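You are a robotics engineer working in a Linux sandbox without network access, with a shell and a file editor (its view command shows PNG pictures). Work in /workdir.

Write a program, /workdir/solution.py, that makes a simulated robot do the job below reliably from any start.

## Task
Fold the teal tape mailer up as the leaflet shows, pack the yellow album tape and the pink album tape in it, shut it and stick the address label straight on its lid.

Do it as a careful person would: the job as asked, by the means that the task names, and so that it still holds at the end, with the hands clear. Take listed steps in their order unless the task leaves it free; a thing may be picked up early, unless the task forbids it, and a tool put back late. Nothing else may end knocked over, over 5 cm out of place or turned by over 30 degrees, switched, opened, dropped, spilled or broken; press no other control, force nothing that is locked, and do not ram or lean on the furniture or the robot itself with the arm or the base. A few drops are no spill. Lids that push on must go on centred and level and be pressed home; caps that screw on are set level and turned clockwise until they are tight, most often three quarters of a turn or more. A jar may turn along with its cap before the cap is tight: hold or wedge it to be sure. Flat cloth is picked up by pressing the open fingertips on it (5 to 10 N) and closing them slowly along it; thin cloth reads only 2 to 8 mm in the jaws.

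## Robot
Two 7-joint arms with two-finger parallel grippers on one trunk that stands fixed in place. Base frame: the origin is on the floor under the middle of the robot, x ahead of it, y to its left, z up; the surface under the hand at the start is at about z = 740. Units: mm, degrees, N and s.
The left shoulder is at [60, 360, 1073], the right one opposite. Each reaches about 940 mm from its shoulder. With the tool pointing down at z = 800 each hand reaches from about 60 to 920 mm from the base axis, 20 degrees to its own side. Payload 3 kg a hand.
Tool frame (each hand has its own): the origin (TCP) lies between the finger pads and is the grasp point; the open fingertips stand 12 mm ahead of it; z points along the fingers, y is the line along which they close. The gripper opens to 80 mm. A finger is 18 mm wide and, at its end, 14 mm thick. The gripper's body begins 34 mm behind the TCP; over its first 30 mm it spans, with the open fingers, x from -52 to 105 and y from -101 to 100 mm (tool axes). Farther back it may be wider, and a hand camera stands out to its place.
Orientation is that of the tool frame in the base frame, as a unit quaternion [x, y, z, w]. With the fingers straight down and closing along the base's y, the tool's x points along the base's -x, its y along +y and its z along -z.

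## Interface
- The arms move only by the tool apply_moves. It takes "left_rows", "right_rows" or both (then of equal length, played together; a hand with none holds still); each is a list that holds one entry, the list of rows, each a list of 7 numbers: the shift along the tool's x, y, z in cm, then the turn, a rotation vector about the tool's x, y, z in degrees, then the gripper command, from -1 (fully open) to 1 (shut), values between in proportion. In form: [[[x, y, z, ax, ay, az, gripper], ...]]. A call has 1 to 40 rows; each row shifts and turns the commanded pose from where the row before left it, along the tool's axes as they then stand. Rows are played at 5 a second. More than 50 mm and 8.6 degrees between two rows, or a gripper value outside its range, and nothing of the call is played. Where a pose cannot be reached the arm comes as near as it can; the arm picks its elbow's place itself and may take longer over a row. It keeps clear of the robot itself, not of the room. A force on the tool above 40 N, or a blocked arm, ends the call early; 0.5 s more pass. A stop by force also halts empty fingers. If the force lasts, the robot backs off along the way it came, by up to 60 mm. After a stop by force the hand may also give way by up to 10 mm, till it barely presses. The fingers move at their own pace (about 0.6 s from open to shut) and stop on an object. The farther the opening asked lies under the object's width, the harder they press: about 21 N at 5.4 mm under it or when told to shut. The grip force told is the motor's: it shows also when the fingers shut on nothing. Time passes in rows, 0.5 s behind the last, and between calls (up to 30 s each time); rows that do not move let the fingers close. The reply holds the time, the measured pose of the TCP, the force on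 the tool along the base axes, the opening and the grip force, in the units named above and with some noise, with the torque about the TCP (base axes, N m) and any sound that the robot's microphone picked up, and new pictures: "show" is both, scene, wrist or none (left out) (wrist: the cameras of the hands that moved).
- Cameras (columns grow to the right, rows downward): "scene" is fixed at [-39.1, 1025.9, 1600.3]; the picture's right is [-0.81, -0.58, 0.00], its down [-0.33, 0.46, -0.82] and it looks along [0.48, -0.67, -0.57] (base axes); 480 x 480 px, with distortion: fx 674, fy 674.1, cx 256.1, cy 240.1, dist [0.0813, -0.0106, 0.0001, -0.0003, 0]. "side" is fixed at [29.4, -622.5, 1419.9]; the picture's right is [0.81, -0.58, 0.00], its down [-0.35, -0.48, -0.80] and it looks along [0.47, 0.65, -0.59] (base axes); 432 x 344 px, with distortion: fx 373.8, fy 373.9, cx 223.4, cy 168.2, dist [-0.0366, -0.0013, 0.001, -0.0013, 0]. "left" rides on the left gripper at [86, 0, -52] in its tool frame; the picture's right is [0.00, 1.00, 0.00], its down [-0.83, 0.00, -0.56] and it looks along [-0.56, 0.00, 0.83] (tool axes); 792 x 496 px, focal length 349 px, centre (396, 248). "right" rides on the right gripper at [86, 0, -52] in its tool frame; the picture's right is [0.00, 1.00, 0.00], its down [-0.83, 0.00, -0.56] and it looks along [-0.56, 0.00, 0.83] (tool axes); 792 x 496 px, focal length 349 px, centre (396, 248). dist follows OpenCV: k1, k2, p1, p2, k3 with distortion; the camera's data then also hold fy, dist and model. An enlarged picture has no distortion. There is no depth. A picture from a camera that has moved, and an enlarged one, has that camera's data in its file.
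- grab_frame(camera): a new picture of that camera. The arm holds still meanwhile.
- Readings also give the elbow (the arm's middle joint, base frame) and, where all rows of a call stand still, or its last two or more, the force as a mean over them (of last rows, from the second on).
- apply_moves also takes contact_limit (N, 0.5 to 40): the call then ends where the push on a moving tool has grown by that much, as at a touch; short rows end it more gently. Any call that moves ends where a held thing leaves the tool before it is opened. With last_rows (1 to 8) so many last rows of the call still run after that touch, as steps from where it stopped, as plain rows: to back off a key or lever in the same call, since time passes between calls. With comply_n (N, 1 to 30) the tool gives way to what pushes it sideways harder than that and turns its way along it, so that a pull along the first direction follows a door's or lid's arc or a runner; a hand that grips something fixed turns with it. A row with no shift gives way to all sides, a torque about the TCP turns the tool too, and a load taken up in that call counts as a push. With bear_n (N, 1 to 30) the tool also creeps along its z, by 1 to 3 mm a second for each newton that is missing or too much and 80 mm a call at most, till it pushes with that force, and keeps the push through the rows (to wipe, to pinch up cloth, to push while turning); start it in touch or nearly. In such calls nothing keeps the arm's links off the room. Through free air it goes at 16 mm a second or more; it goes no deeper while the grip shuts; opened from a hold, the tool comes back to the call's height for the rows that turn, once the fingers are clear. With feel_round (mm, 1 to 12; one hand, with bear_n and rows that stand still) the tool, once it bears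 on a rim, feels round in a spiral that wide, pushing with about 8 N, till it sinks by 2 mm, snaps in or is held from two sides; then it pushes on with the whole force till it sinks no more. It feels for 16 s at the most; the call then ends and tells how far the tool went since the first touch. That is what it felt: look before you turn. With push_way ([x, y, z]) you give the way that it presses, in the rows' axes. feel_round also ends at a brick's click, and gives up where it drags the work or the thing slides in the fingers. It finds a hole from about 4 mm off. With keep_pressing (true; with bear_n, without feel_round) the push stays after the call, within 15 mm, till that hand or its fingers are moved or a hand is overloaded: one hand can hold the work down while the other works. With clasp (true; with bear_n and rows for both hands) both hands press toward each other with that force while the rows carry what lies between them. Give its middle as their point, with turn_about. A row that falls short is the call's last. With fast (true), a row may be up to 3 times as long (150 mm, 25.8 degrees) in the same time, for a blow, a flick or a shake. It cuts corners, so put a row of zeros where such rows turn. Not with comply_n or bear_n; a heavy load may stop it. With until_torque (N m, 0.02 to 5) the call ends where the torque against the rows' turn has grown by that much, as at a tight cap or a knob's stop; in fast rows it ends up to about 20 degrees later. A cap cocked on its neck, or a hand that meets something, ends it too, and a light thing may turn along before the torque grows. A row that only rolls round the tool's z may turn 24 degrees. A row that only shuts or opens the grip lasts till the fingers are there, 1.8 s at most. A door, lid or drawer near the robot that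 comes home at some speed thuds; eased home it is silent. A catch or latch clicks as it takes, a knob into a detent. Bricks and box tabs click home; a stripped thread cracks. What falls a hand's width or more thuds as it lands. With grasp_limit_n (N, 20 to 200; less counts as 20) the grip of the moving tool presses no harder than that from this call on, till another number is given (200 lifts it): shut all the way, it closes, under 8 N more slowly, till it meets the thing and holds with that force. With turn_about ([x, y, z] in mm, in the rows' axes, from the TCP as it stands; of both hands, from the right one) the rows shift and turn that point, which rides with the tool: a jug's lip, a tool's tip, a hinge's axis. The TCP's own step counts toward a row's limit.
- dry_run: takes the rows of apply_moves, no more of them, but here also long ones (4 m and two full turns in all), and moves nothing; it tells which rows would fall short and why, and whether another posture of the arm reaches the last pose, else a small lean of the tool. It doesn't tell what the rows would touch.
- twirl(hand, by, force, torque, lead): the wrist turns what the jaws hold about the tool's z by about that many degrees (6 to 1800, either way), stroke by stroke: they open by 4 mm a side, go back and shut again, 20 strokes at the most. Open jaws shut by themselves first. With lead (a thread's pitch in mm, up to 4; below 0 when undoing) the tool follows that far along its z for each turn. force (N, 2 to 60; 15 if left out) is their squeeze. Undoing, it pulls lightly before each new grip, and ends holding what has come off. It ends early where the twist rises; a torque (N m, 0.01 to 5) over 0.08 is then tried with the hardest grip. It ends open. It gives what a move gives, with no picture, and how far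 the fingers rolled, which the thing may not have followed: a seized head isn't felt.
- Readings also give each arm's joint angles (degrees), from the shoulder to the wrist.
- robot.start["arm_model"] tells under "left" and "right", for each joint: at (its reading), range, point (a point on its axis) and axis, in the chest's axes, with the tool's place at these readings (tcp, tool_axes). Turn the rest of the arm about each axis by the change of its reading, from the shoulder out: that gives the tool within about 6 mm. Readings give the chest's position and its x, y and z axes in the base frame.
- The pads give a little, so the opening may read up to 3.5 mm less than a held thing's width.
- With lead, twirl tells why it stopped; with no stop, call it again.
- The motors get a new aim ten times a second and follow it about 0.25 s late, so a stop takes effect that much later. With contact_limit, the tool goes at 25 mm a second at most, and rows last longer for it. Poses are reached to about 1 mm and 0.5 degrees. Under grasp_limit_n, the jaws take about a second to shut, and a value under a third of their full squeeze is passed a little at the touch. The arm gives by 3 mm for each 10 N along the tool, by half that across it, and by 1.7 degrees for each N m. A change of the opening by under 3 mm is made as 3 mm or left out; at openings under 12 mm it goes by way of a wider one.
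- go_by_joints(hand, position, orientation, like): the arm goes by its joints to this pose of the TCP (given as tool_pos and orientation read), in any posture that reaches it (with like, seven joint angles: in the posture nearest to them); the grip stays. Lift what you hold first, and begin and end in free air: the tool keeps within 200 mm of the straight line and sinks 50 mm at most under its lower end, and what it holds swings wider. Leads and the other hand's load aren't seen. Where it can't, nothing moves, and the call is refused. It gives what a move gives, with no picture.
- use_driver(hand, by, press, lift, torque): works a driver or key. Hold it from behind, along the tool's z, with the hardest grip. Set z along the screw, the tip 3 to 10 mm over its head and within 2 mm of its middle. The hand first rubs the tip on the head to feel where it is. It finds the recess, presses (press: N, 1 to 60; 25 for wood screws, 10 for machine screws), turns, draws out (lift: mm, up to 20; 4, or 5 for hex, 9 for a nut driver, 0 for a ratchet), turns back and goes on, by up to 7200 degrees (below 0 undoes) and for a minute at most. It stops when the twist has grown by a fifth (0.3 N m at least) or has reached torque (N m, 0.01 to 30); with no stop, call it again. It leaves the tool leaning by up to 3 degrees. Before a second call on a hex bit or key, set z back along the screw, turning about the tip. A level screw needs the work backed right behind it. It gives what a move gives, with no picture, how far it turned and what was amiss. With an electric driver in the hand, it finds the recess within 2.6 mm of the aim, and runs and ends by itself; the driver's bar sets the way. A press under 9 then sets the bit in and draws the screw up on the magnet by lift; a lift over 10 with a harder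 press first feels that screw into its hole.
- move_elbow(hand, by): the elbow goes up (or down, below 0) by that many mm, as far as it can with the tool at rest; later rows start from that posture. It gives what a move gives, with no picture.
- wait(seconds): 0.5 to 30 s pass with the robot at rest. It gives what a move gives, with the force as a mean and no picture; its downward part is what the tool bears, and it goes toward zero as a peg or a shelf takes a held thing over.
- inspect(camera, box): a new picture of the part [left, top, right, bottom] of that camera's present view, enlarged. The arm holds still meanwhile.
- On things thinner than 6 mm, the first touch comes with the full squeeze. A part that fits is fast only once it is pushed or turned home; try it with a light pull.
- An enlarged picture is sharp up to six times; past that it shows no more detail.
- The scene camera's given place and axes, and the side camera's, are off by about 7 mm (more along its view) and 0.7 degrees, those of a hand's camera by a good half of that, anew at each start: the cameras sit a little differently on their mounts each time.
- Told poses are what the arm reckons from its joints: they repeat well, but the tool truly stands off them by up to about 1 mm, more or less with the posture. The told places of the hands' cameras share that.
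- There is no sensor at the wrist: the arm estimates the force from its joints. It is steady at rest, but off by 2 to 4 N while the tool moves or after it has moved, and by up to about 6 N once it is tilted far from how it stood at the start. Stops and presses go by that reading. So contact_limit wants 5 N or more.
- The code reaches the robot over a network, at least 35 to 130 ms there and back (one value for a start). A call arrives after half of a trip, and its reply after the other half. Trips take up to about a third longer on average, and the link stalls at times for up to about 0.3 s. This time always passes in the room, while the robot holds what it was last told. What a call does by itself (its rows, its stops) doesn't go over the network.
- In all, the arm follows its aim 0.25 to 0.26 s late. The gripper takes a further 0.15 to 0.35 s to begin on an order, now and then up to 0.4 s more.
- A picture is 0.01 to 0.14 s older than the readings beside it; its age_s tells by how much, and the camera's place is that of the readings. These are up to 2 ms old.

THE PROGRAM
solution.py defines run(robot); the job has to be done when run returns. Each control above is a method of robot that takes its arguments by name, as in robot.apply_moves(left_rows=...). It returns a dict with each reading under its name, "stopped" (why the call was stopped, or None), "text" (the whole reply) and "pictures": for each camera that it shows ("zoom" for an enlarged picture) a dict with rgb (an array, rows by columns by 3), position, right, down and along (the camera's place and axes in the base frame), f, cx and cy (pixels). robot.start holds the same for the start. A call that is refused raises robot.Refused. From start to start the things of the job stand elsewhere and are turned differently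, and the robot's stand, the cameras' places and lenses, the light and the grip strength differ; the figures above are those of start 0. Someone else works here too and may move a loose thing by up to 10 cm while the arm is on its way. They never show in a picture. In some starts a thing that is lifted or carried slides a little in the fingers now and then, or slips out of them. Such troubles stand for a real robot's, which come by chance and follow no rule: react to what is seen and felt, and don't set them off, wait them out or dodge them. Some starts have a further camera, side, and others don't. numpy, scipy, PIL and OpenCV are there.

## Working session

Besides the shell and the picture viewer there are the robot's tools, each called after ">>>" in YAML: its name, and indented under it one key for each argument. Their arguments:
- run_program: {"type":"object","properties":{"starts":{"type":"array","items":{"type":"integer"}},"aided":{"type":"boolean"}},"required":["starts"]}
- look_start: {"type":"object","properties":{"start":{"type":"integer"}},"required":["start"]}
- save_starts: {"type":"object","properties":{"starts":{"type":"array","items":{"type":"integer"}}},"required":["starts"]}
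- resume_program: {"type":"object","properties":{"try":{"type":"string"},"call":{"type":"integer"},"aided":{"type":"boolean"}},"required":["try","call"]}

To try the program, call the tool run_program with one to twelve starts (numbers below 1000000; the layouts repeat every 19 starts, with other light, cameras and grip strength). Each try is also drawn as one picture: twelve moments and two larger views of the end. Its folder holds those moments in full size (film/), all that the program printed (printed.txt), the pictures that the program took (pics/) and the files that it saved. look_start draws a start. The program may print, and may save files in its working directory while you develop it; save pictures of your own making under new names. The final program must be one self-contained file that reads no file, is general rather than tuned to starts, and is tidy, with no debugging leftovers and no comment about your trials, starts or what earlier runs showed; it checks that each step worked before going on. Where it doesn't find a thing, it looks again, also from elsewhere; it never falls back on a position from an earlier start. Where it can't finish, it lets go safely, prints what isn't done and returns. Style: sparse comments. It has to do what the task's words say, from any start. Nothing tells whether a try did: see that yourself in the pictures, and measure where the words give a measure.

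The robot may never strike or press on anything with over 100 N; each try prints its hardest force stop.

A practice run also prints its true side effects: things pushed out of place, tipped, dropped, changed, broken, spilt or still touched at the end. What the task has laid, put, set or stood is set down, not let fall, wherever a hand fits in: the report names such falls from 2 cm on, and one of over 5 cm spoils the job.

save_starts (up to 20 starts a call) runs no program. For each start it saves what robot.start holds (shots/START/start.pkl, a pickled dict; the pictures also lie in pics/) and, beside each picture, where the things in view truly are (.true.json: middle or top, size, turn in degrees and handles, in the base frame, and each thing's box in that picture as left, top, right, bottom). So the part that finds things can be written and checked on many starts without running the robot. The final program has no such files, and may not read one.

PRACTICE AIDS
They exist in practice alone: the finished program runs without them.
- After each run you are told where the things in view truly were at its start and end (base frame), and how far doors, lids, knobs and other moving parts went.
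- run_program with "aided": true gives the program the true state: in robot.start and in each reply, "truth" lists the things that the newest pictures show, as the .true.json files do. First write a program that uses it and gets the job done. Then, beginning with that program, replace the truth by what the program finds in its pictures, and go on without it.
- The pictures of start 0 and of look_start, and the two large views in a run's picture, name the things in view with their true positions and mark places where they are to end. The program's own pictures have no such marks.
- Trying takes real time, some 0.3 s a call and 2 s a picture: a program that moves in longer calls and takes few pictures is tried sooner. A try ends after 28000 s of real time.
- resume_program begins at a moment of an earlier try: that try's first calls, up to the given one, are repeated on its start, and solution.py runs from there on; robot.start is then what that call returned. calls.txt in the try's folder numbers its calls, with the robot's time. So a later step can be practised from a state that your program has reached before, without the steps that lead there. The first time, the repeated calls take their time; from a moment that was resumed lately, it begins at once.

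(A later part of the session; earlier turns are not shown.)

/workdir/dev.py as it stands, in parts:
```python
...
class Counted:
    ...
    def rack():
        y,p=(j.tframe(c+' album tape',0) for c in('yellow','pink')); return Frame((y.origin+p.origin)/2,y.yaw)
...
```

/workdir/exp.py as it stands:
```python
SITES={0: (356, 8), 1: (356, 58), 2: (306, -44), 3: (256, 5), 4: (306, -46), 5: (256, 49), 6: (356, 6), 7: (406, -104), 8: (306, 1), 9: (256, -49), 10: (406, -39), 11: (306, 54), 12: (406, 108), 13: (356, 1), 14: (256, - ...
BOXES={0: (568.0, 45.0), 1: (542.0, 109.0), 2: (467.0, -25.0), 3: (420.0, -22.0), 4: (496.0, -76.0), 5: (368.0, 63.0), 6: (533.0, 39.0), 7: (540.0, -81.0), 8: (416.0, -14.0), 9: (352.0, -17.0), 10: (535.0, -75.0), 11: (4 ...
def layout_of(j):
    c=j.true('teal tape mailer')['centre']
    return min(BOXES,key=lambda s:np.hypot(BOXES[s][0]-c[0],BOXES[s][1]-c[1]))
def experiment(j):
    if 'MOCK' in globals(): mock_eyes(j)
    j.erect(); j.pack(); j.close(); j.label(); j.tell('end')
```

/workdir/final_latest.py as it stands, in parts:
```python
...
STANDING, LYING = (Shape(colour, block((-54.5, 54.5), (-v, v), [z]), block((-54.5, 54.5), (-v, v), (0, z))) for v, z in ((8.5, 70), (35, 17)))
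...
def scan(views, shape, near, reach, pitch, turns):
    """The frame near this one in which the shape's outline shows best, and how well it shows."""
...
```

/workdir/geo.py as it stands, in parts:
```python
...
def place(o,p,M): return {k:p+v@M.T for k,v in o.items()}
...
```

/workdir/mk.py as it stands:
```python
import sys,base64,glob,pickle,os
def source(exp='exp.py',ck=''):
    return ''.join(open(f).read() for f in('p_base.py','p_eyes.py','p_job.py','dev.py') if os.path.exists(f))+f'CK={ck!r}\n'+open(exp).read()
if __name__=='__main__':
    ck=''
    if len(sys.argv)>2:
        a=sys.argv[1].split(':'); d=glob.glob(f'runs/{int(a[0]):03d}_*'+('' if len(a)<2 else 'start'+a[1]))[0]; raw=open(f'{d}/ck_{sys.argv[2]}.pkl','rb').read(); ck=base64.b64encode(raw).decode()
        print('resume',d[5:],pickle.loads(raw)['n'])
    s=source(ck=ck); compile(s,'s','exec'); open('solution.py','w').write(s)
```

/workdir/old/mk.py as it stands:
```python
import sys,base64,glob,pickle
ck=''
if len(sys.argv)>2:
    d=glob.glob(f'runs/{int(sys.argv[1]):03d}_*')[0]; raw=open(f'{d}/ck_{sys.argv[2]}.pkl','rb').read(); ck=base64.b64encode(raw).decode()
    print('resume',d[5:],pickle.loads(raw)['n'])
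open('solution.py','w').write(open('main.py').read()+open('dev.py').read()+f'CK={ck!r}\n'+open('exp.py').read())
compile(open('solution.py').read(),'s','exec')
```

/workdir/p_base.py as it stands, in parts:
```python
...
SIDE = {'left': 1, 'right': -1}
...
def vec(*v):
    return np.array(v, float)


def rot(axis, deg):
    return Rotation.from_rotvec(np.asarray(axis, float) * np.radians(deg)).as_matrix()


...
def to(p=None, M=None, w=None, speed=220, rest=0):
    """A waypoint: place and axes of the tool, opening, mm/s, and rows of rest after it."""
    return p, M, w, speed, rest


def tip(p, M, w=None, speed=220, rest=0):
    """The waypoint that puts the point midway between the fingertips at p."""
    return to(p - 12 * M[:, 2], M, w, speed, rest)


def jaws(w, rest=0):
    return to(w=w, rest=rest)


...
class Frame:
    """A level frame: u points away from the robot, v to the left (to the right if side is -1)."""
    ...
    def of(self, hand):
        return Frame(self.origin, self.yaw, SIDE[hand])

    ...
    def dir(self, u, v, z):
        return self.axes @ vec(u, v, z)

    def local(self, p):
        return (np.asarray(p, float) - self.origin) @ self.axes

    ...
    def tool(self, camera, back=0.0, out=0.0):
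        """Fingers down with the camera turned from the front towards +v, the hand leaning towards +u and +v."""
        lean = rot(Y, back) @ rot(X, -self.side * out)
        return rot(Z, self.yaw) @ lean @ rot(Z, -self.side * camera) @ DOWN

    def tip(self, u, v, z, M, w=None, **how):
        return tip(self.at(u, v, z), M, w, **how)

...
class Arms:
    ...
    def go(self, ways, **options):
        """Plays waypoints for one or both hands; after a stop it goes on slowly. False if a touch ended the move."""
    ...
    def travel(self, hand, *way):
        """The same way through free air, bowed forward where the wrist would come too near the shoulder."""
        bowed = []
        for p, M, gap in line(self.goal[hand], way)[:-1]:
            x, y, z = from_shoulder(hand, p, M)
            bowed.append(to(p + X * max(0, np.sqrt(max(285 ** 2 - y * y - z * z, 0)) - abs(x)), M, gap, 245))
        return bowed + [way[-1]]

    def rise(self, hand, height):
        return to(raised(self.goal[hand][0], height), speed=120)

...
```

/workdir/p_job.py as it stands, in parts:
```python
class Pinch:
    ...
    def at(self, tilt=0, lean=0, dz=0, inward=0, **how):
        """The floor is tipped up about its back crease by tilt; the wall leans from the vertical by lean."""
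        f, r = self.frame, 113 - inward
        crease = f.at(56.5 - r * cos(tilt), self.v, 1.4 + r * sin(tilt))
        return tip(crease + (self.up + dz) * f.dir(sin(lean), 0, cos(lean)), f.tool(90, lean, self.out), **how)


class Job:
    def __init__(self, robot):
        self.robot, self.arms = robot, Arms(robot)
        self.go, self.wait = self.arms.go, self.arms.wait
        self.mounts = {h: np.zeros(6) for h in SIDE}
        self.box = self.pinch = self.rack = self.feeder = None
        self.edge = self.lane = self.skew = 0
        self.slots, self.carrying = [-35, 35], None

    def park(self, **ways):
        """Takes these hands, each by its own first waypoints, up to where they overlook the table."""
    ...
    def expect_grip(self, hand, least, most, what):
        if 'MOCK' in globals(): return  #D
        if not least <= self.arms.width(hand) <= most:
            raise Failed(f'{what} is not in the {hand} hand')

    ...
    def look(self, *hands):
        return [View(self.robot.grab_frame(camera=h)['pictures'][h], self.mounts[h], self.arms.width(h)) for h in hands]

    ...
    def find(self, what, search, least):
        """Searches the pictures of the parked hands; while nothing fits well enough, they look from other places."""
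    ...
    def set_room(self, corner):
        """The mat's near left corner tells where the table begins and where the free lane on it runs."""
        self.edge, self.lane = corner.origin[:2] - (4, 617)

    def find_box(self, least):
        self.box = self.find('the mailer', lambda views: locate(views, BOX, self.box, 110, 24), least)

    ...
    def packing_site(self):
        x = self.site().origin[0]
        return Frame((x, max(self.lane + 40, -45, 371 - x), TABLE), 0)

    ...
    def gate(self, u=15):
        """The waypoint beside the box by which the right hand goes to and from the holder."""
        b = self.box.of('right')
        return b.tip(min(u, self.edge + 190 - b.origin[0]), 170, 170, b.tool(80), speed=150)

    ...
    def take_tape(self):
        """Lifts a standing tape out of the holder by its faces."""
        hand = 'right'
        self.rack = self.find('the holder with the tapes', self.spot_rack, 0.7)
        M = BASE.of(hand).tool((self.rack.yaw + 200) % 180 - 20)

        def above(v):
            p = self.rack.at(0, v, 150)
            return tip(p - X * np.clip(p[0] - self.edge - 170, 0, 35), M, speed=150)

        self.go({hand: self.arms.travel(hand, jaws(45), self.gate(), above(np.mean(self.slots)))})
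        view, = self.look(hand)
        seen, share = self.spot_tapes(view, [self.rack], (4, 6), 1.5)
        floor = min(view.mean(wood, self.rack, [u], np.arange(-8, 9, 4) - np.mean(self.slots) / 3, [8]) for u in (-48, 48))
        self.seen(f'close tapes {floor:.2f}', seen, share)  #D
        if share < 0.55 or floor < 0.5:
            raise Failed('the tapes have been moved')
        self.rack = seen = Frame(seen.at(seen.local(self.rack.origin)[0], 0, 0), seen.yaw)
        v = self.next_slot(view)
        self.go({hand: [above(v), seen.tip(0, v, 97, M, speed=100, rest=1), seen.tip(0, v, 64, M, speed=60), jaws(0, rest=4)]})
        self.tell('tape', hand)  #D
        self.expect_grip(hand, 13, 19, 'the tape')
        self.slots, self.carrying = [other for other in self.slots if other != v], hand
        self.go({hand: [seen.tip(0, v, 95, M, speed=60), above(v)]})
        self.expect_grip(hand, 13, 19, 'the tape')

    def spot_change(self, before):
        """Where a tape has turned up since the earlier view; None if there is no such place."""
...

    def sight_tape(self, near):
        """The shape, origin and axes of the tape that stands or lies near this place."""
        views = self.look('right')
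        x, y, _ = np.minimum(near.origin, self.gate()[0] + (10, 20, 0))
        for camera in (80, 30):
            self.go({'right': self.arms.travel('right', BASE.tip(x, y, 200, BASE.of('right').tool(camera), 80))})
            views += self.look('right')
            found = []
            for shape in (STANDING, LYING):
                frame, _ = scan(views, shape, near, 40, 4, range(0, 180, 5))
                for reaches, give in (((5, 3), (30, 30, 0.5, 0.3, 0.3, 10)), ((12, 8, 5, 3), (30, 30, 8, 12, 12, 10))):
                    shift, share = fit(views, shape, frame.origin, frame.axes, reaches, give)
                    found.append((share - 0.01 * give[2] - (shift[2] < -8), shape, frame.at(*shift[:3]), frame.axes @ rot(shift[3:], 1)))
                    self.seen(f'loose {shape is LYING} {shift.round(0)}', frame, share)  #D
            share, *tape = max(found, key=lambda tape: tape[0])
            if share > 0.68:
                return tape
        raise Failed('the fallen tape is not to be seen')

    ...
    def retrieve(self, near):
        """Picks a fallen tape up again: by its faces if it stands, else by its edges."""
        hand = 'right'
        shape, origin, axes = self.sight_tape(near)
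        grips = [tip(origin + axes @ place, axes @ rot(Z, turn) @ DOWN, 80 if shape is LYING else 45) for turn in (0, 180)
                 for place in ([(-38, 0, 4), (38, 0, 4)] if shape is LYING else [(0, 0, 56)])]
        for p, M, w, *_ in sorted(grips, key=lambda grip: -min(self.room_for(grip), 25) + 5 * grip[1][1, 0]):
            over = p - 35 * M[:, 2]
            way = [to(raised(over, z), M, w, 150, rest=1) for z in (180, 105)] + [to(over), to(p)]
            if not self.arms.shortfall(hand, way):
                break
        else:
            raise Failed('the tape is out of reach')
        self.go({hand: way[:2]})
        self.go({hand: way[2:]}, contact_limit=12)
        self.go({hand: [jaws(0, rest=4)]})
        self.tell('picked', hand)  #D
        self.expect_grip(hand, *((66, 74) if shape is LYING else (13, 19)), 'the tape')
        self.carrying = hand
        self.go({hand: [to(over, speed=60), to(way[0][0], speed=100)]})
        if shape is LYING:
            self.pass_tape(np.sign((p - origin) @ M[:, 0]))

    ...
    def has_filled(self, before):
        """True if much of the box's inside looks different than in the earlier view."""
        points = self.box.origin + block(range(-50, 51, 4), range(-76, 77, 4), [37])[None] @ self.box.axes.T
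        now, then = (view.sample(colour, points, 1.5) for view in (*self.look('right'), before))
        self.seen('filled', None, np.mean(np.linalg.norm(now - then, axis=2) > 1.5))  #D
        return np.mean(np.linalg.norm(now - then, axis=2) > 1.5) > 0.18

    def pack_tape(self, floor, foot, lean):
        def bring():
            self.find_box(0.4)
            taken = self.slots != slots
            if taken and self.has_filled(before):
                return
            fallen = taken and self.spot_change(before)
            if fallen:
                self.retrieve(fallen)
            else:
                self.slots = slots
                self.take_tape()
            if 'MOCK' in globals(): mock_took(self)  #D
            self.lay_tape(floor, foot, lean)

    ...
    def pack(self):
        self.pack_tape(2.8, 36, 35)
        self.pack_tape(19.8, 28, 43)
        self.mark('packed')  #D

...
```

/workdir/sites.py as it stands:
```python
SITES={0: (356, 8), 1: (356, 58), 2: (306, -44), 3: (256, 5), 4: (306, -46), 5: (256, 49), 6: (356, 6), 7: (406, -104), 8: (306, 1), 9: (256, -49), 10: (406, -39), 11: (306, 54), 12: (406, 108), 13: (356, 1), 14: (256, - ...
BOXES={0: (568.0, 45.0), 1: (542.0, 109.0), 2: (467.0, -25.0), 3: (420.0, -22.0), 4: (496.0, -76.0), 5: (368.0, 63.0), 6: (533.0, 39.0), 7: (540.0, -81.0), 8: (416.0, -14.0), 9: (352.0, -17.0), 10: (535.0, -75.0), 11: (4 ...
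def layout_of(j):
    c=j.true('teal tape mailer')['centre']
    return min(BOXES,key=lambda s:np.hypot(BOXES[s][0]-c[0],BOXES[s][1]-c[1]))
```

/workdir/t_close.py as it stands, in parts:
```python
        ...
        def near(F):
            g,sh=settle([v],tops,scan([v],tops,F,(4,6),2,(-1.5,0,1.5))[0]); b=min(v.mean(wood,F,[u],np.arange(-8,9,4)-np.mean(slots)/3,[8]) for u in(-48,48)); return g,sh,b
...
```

View /workdir/v/m181.png

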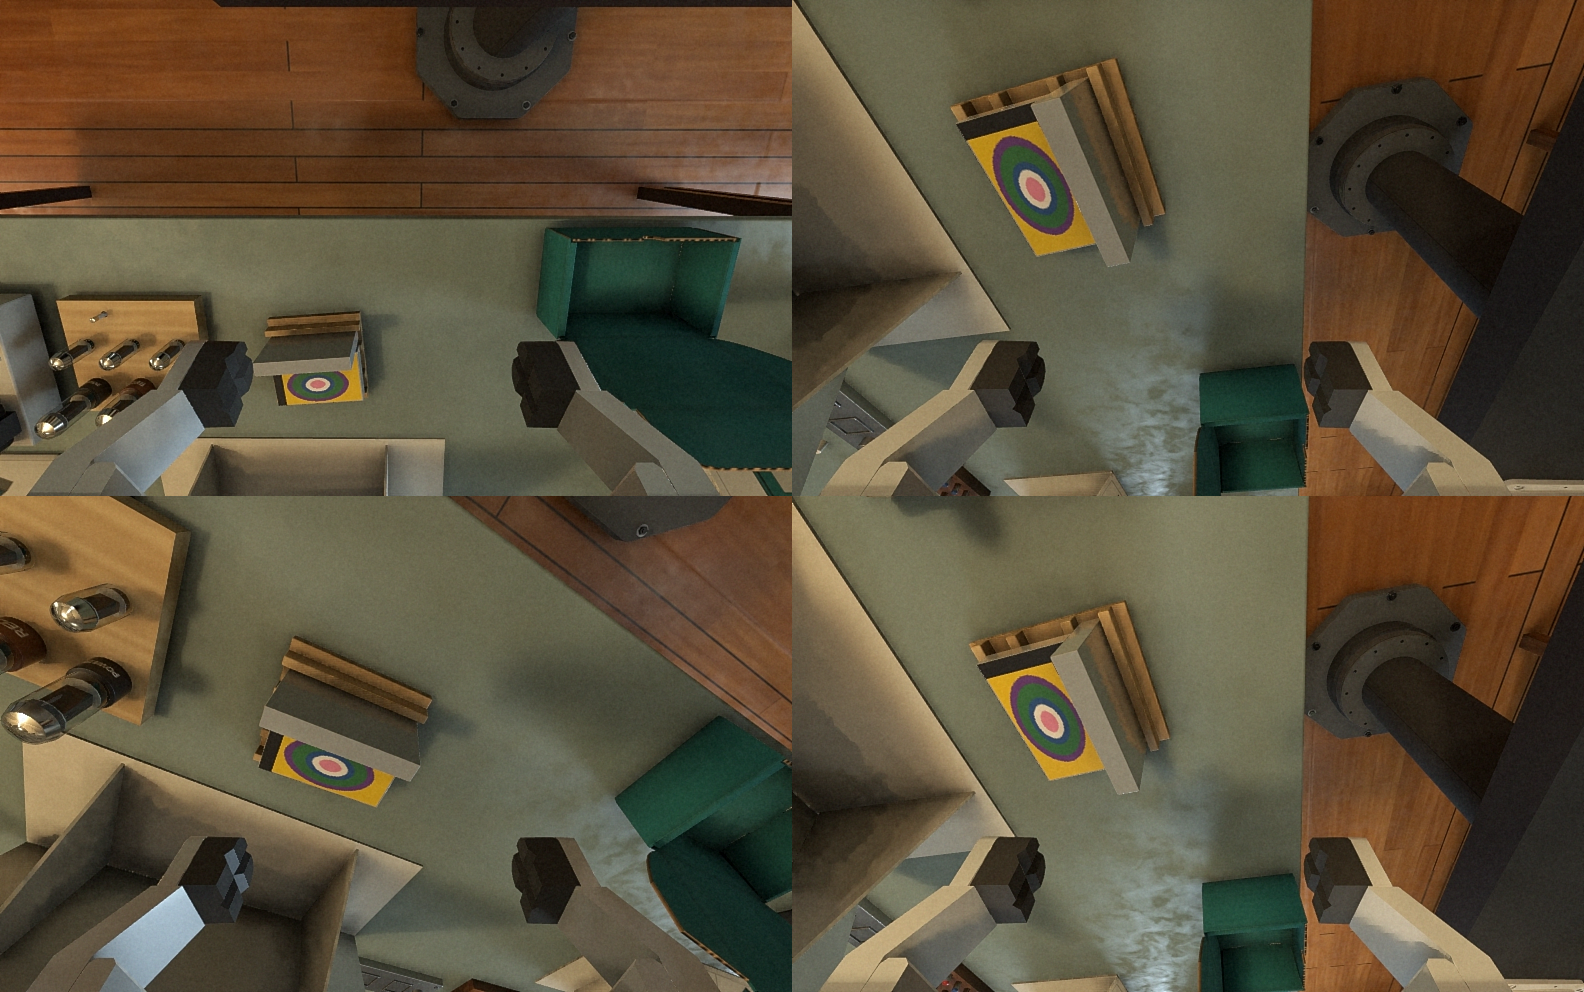

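```bash
cd /workdir && grep -l "left the tool" runs/*/trace.txt runs/*/printed.txt 2>/dev/null | sort | uniq | while read f; do echo "== $f"; grep -B1 -A2 "left the tool" $f | cut -c1-210 | sed 's/box(.*t[0-9] lw[^~]*//; s/; the commanded.*//' | head -8; done | head -120; grep -l "Trying again" runs/*/printed.txt
```

```text
== runs/062_start0/printed.txt
l61 #203 t397 L(-28.3,29.8,93.9) F(-0,-2,4) w36.1 box(5,2,1) y0 t0 lid=61 llw=93 lwt=88 rlw=101 tuck=107
FAILED stopped in row 1 (left hand): the held thing left the tool
fail #204 t397 L(-28.4,29.8,93.8) F(-1,-2,4) w36.1 R(-69.5,-149.7,160.4) F(0,1,1) w25.6 box(5,2,1) y0 t0 lid=61 llw=93 lwt=88 rlw=101 tuck=107
== runs/074_start45/trace.txt
hooked #45 t144 L(-1,78,32.6) F(-3,2,2) w27.4 box(4,1,3) y-1 t2 bw=91 fw=91 liw=86 low=90 lwt=67 rbe=77
  ! 46 stopped in row 4 (left hand): the held thing left the tool
sq #47 t148 L(1,85,21.6) F(-1,5,-1) w8.9 box(1,0,2) y-1 t0 bw=82 liw=115 lwt=65 rbe=73
rel #48 t151 L(1,85,20.0) F(1,-1,12) w13.1 box(1,0,2) y-1 t0 bw=82 liw=109 lwt=68 rbe=73
== runs/083_start58/trace.txt
tape #97 t248 R(66,-435,63.7) F(1,-0,0) w16.6 box(2,-1,1) y-0 t0
  ! 99 stopped in row 12 (right hand): the held thing left the tool
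  > follow mailer 0.53 (438,94,0) err(-1.6,-0.2,0.3)
fail #102 t257 L(-42,195,324.8) F(-0,1,-1) w79.8 R(-52,0,143.3) F(-0,-1,-1) w0.0 box(2,-1,1) y-0 t0 lid=-6 liw=96 lwt=83 riw=99 rlw=7 rwt=80
== runs/083_start66/trace.txt
wing #143 t359 L(55,58,125.4) F(-1,6,0) w50.2 box(0,-2,1) y0 t0 lid=-7 llw=124 lwt=84 riw=100 rlw=96 rwt=80 ~P(-16,2,28)y94t0 ~Y(13,1,11)y88t0
  ! 144 stopped in row 5 (left hand): the held thing left the tool
  ! 145 stopped in row 4 (right hand): the force on the tool passed its limit at 40 N (the reading
wsq #145 t363 L(55,59,125.8) F(0,6,-1) w8.6 box(0,-1,2) y1 t0 lid=-2 llw=166 lwt=84 riw=100 rlw=96 rwt=79 ~P(-16,3,29)y94t0 ~Y(12,2,12)y88t0
== runs/086_start89/trace.txt
tape #120 t278 R(116,-390,64.4) F(-0,1,0) w16.7 box(-2,-2,1) y0 t0 ~Y(0,-2,11)y90t0
  ! 121 stopped in row 5 (right hand): the held thing left the tool
again: the tape is not in the right hand #122 t283 L(-51,195,325.0) F(0,-0,-2) w79.9 R(84,-389,150.6) F(0,0,-1) w0.0 ~Y(0,-2,11)y90t0
  > the holder with the tapes 1.00 (568,-382,19)
== runs/088_start112/trace.txt
wing #137 t316 R(54,-58,125.3) F(-2,-0,-1) w50.1 box(1,1,1) y1 t0 lid=-6 lwt=88 rlw=122 rwt=80 ~P(20,0,28)y-89t180 ~Y(-9,0,11)y-89t180
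  ! 138 stopped in row 3 (right hand): the held thing left the tool
wsq #139 t325 R(55,-58,126.1) F(-1,1,-0) w8.5 box(-0,1,2) y1 t0 lid=-2 lwt=88 rlw=166 rwt=80 ~P(19,-1,28)y-89t180 ~Y(-10,-1,12)y-89t180
woff #141 t332 R(-1,-150,219.7) F(1,1,-1) w19.9 box(-0,1,2) y-0 t0 lid=-4 lwt=88 rlw=95 ~P(19,-1,28)y-89t180 ~Y(-10,-1,12)y-89t180
== runs/091_start114/trace.txt
tape #122 t280 R(74,-441,64.3) F(-3,-1,4) w16.7 box(-1,2,1) y0 t0 ~Y(6,2,11)y-89t180
  ! 124 stopped in row 12 (right hand): the held thing left the tool
  > follow mailer 0.63 (441,38,-0) err(0.2,-1.8,-0.1)
fail #127 t291 L(-47,196,324.9) F(1,-2,1) w79.8 R(-79,0,146.3) F(-1,-2,2) w0.0 box(-1,2,1) y0 t0 lid=-4 liw=94 lwt=85 riw=99 rwt=80 ~Y(6,2,11)y-89t180
== runs/091_start118/trace.txt
tape #113 t276 R(22,-340,64.6) F(1,-0,0) w16.6 box(0,-1,1) y-0 t0 riw=92 rlw=9 rwt=87
  ! 115 stopped in row 11 (right hand): the held thing left the tool
  > follow mailer 0.55 (440,-4,-0) err(-0.0,0.6,-0.0)
fail #118 t285 L(-44,194,325.1) F(-0,-2,-1) w79.6 R(-52,-1,144.0) F(-1,-1,-0) w0.0 box(0,-1,1) y-0 t0 lid=-7 liw=98 lwt=81 riw=92 rlw=9 rwt=87
== runs/092_start118/trace.txt
tape #114 t276 R(21,-340,64.0) F(2,-0,1) w16.6 box(0,-1,1) y-0 t0 riw=92 rlw=9 rwt=87
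  ! 116 stopped in row 11 (right hand): the held thing left the tool
  > follow mailer 0.54 (440,-5,-0) err(-0.2,0.5,-0.0)
again: the tape is not in the right hand #119 t285 L(-43,194,324.9) F(0,-3,-0) w79.6 R(-52,-0,144.3) F(-1,-1,-0) w0.0 box(0,-1,1) y-0 t0 lid=-7 riw=92 rlw=9 rwt=87
== runs/093_start118/trace.txt
tape #133 t304 R(12,-409,63.8) F(1,-1,-0) w16.6 box(-0,-0,1) y-0 t0 lid=-7 liw=98 lwt=81 riw=92 rlw=9 rwt=87 ~Y(24,0,37)y-90t126
  ! 134 stopped in row 4 (right hand): the held thing left the tool
again: the tape is not in the right hand #135 t309 L(-44,194,324.9) F(-0,-2,0) w79.6 R(12,-410,149.3) F(0,-1,1) w0.0 box(-0,-0,1) y-0 t0 lid=-7 liw=98 lwt=81 riw=92 rlw=9 rwt=87 ~Y(24,0,37)y-90t126
  > the mailer 0.62 (440,-4,0) err(0.3,0.8,0.3)
== runs/097_start114/trace.txt
picked #173 t352 R(-24,-223,55.7) F(-2,-1,4) w16.7 box(-0,2,1) y-0 t0 lid=-3 riw=99 rlw=4 rwt=80
  ! 174 stopped in row 6 (right hand): the held thing left the tool
  > the mailer 0.63 (440,38,0) err(0.3,-1.8,0.0)
  > change 0.80 (472,-193,36)
== runs/104_start165/trace.txt
tape #115 t269 R(136,-460,64.0) F(-0,2,1) w16.5 box(-0,0,1) y-0 t0
  ! 116 stopped in row 6 (right hand): the held thing left the tool
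again: the tape is not in the right hand #117 t273 L(-45,196,325.2) F(-2,-2,-3) w80.0 R(102,-459,150.8) F(2,0,-2) w0.0 box(-0,0,1) y-0 t0
  > the mailer 0.65 (441,42,0) err(0.5,-0.1,0.2)
== runs/114_start181/trace.txt
tape #106 t260 R(152,-369,63.6) F(1,-1,0) w16.8 
  ! 107 stopped in row 5 (right hand): the held thing left the tool
again: the tape is not in the right hand #108 t266 L(-83,197,324.9) F(1,-1,0) w80.0 R(117,-368,150.6) F(5,-1,-1) w0.0 
  > the mailer 0.77 (479,-9,1) err(1.2,0.5,0.5)
runs/083_start57/printed.txt
runs/083_start59/printed.txt
runs/083_start61/printed.txt
runs/083_start63/printed.txt
runs/083_start64/printed.txt
runs/083_start68/printed.txt
runs/083_start72/printed.txt
runs/086_start67/printed.txt
runs/086_start68/printed.txt
runs/086_start82/printed.txt
runs/086_start89/printed.txt
runs/092_start118/printed.txt
runs/093_start118/printed.txt
runs/102_start158/printed.txt
runs/102_start159/printed.txt
runs/104_start165/printed.txt
runs/107_start186/printed.txt
runs/114_start181/printed.txt
```

```bash
cd /workdir; ls runs | wc -l; ls runs | awk -F_ '{print $1}' | uniq -c | awk '$1>3' | tr '\n' ' '
```

```text
247
     12 070       4 071       4 074       4 075       4 078      10 079       4 080       4 081       4 082      12 083      12 086      12 088      12 091      12 101      12 102       8 104      12 107      12 114 
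```

```bash
cd /workdir && python3 - <<'E'
s=open('p_job.py').read()
def rep(a,b):
    global s
    assert s.count(a)==1,(a,s.count(a))
    s=s.replace(a,b)
rep("+ [to(over), to(p)]","+ [to(over, M), to(p, M)]")
rep("self.box = self.pinch = self.rack = self.feeder = None","self.box = self.pinch = self.rack = self.feeder = self.stray = None")
rep("if share < 0.55 or floor < 0.5:","if share < 0.55 or floor < 0.5 and not self.stray:")
rep('''        def bring():
            self.find_box(0.4)
            taken = self.slots != slots
            if taken and self.has_filled(before):
                return
            fallen = taken and self.spot_change(before)
            if fallen:
                self.retrieve(fallen)
''','''        def bring():
            nonlocal slots, before
            self.find_box(0.4)
            taken = self.slots != slots or not slots
            if taken and self.has_filled(before):
                return
            fallen = taken and self.spot_change(before)
            if fallen and self.slots and self.on_holder(fallen):  # it is hemmed in until the other tape is gone
                self.stray, fallen, slots, before = fallen, None, self.slots, self.look('right')[0]
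            if fallen or not slots:
                self.retrieve(fallen or self.stray)
''')
rep('''    def sight_tape(self, near):''','''    def on_holder(self, place):
        return abs(self.rack.local(place.origin)[:2]).max() < 85

    def sight_tape(self, near):''')
rep('''            for shape in (STANDING, LYING):
                frame, _ = scan(views, shape, near, 40, 4, range(0, 180, 5))
''','''            for shape, z in [(STANDING, 0), (LYING, 0)] + [(STANDING, 8), (STANDING, 22), (LYING, 22)] * self.on_holder(near):
                frame, _ = scan(views, shape, Frame(near.origin + z * Z, 0), 48, 4, range(0, 180, 5))
''')
rep("self.seen(f'loose {shape is LYING} {shift.round(0)}', frame, share)","self.seen(f'loose {shape is LYING} {z} {shift.round(0)}', frame, share)")
rep("return abs(self.rack.local(place.origin)[:2]).max() < 85","return max(abs(self.rack.local(place.origin)[:2])) < 85")
s=s.replace("+ [(STANDING, 8), (STANDING, 22), (LYING, 22)] * self.on_holder(near):","+ ([(STANDING, 8), (STANDING, 22), (LYING, 22)] if self.on_holder(near) else []):")
open('p_job.py','w').write(s)
E
ls runs/114_start181; sed -n 100,112p runs/114_start181/calls.txt; cat t_loose.py | head -30
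```

```text
calls.txt
ck_first.pkl
ck_handed.pkl
ck_hookedleft.pkl
ck_hookedright.pkl
ck_raised.pkl
ck_raised2.pkl
ck_slid.pkl
ck_tray.pkl
ck_turned.pkl
film
film.png
pics
printed.txt
solution.py
trace.txt
100 250.1 s grab_frame
101 250.2 s grab_frame
102 250.5 s grab_frame
103 250.6 s grab_frame
104 255.7 s apply_moves
105 255.8 s grab_frame
106 260.1 s apply_moves
107 261.7 s apply_moves
108 265.7 s apply_moves
109 268.4 s apply_moves
110 269.2 s apply_moves
111 272.2 s apply_moves
112 272.9 s go_by_joints
from vt import *
d=sys.argv[1]; o=D('data/'+d); S=o.snaps; ims=[]
files=o.files[-len(S):]
for k,s in enumerate(S):
    if s['line']=='sight_tape' and k+1<len(S) and S[k+1]['line']=='sight_tape' and S[k-1]['line']!='sight_tape':
        views=[View(pic(files[i]),S[i]['mount'],S[i]['w']) for i in(k,k+1)]
        T=[t for t in S[k+1]['truth'] if 'yellow' in t['name']]
        c=T[0]['centre'] if T else (385,-196); near=Frame((c[0]+5,c[1]-5,740),0); print(k,[(t['centre'],t['yaw'],t['tilt']) for t in T])
        best=None
        for shape in(STANDING,LYING):
            f,sc=scan(views,shape,near,40,4,range(0,180,5))
            for reaches,give in(((5,3),(30,30,.5,.3,.3,10)),((9,5,3),(30,30,4,5,5,10)),((14,9,5,3),(30,30,10,15,15,10))):
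                x,sh=fit(views,shape,f.origin,f.axes,reaches,give)
                print('   ',shape is LYING,f'{sc:.2f}',f.at(*x[:3]).round(0),round(f.yaw+x[5]),x[3:5].round(0),f'{sh:.2f}')
                if best is None or sh>best[0]: best=(sh,shape,f.at(*x[:3]),f.axes@rot(x[3:],1))
        for v in views:
            im=draw(v,*best[1:],k=2); u,w=(v.pixels(best[2]+20*Z)*2).astype(int); im=np.pad(im,((250,250),(250,250),(0,0)))
            ims.append(im[w+50:w+450,u+50:u+450])
sheet(ims,min(4,len(ims)))
```

```bash
cd /workdir && cat > e_drop2.py <<'E'
def note(*a):
    with open('trace.txt','a') as fh: print(*a,file=fh)
def experiment(j):
    j.park(**{h: [j.arms.rise(h, 330)] for h in SIDE})
    j.set_room(j.find('the mat', j.spot_mat, 0.42)); j.park(left=[], right=[])
    j.box=j.packing_site()
    rng=np.random.default_rng(int(abs(j.robot.start['left_tool_pos'][0]*10))+SEED)
    st=dict(n=0,laid=0)
    j.find_box=lambda s:None
    j.has_filled=lambda b: st.pop('just',False)
    take=j.take_tape
    def tapes(): return [(t['name'][0],np.round(j.rack.local(t['centre'])).astype(int).tolist(),round(t['yaw']-j.rack.yaw)%180,t['tilt']) for t in j.robot.truth if 'album' in t['name']]
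    def take2():
        take(); st['n']+=1
        if st['n']==1:
            v=[s for s in(-35,35) if s not in j.slots][0]; p,M,_=j.arms.goal['right']
            q=j.rack.at(rng.uniform(-25,25),v+rng.choice([-1,1])*rng.uniform(8,28),rng.uniform(105,140)+12)
            j.go({'right':[to(q,rot(j.rack.dir(1,0,0),rng.uniform(-7,7))@rot(Z,rng.uniform(-12,12))@M,speed=80),jaws(50,rest=4),to(p,M)]})
            j.go({'right':[jaws(0,rest=3)]})
            j.expect_grip('right',13,19,'the tape')
    j.take_tape=take2
    sc=j.spot_change
    def sc2(b):
        f=sc(b); note('TRUE',tapes(),f and j.rack.local(f.origin).round()); return f
    j.spot_change=sc2
    sg=j.sight_tape
    def sg2(n):
        try: r=sg(n)
        finally: note('TRUE',tapes())
        note('SEEN',r[0] is LYING,j.rack.local(r[1]+r[2]@vec(0,0,8.5 if r[0] is LYING else 35)).round()); return r
    j.sight_tape=sg2
    def lay(*a):
        h=j.carrying; b=j.box.of(h); near=b.tip(-20,70,170,b.tool(90,-28),speed=150)
        j.go({h:j.arms.travel(h,*[j.gate()]*(h=='right'),near)}); j.expect_grip(h,13,19,'the tape')
        j.go({h:[j.box.tip(30+60*st['laid'],60,72,b.tool(90),speed=100),jaws(50,rest=4),j.box.tip(30+60*st['laid'],60,170,b.tool(90))]}); j.carrying=None
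        j.park(**{h:[]}); st['laid']+=1; st['just']=True; note('LAID',st['laid'])
    j.lay_tape=lay
    j.pack(); print('OK')
SEED=0
E
cat sites.py e_drop2.py > exp.py; python3 mk.py
```

```text
(no output)
```

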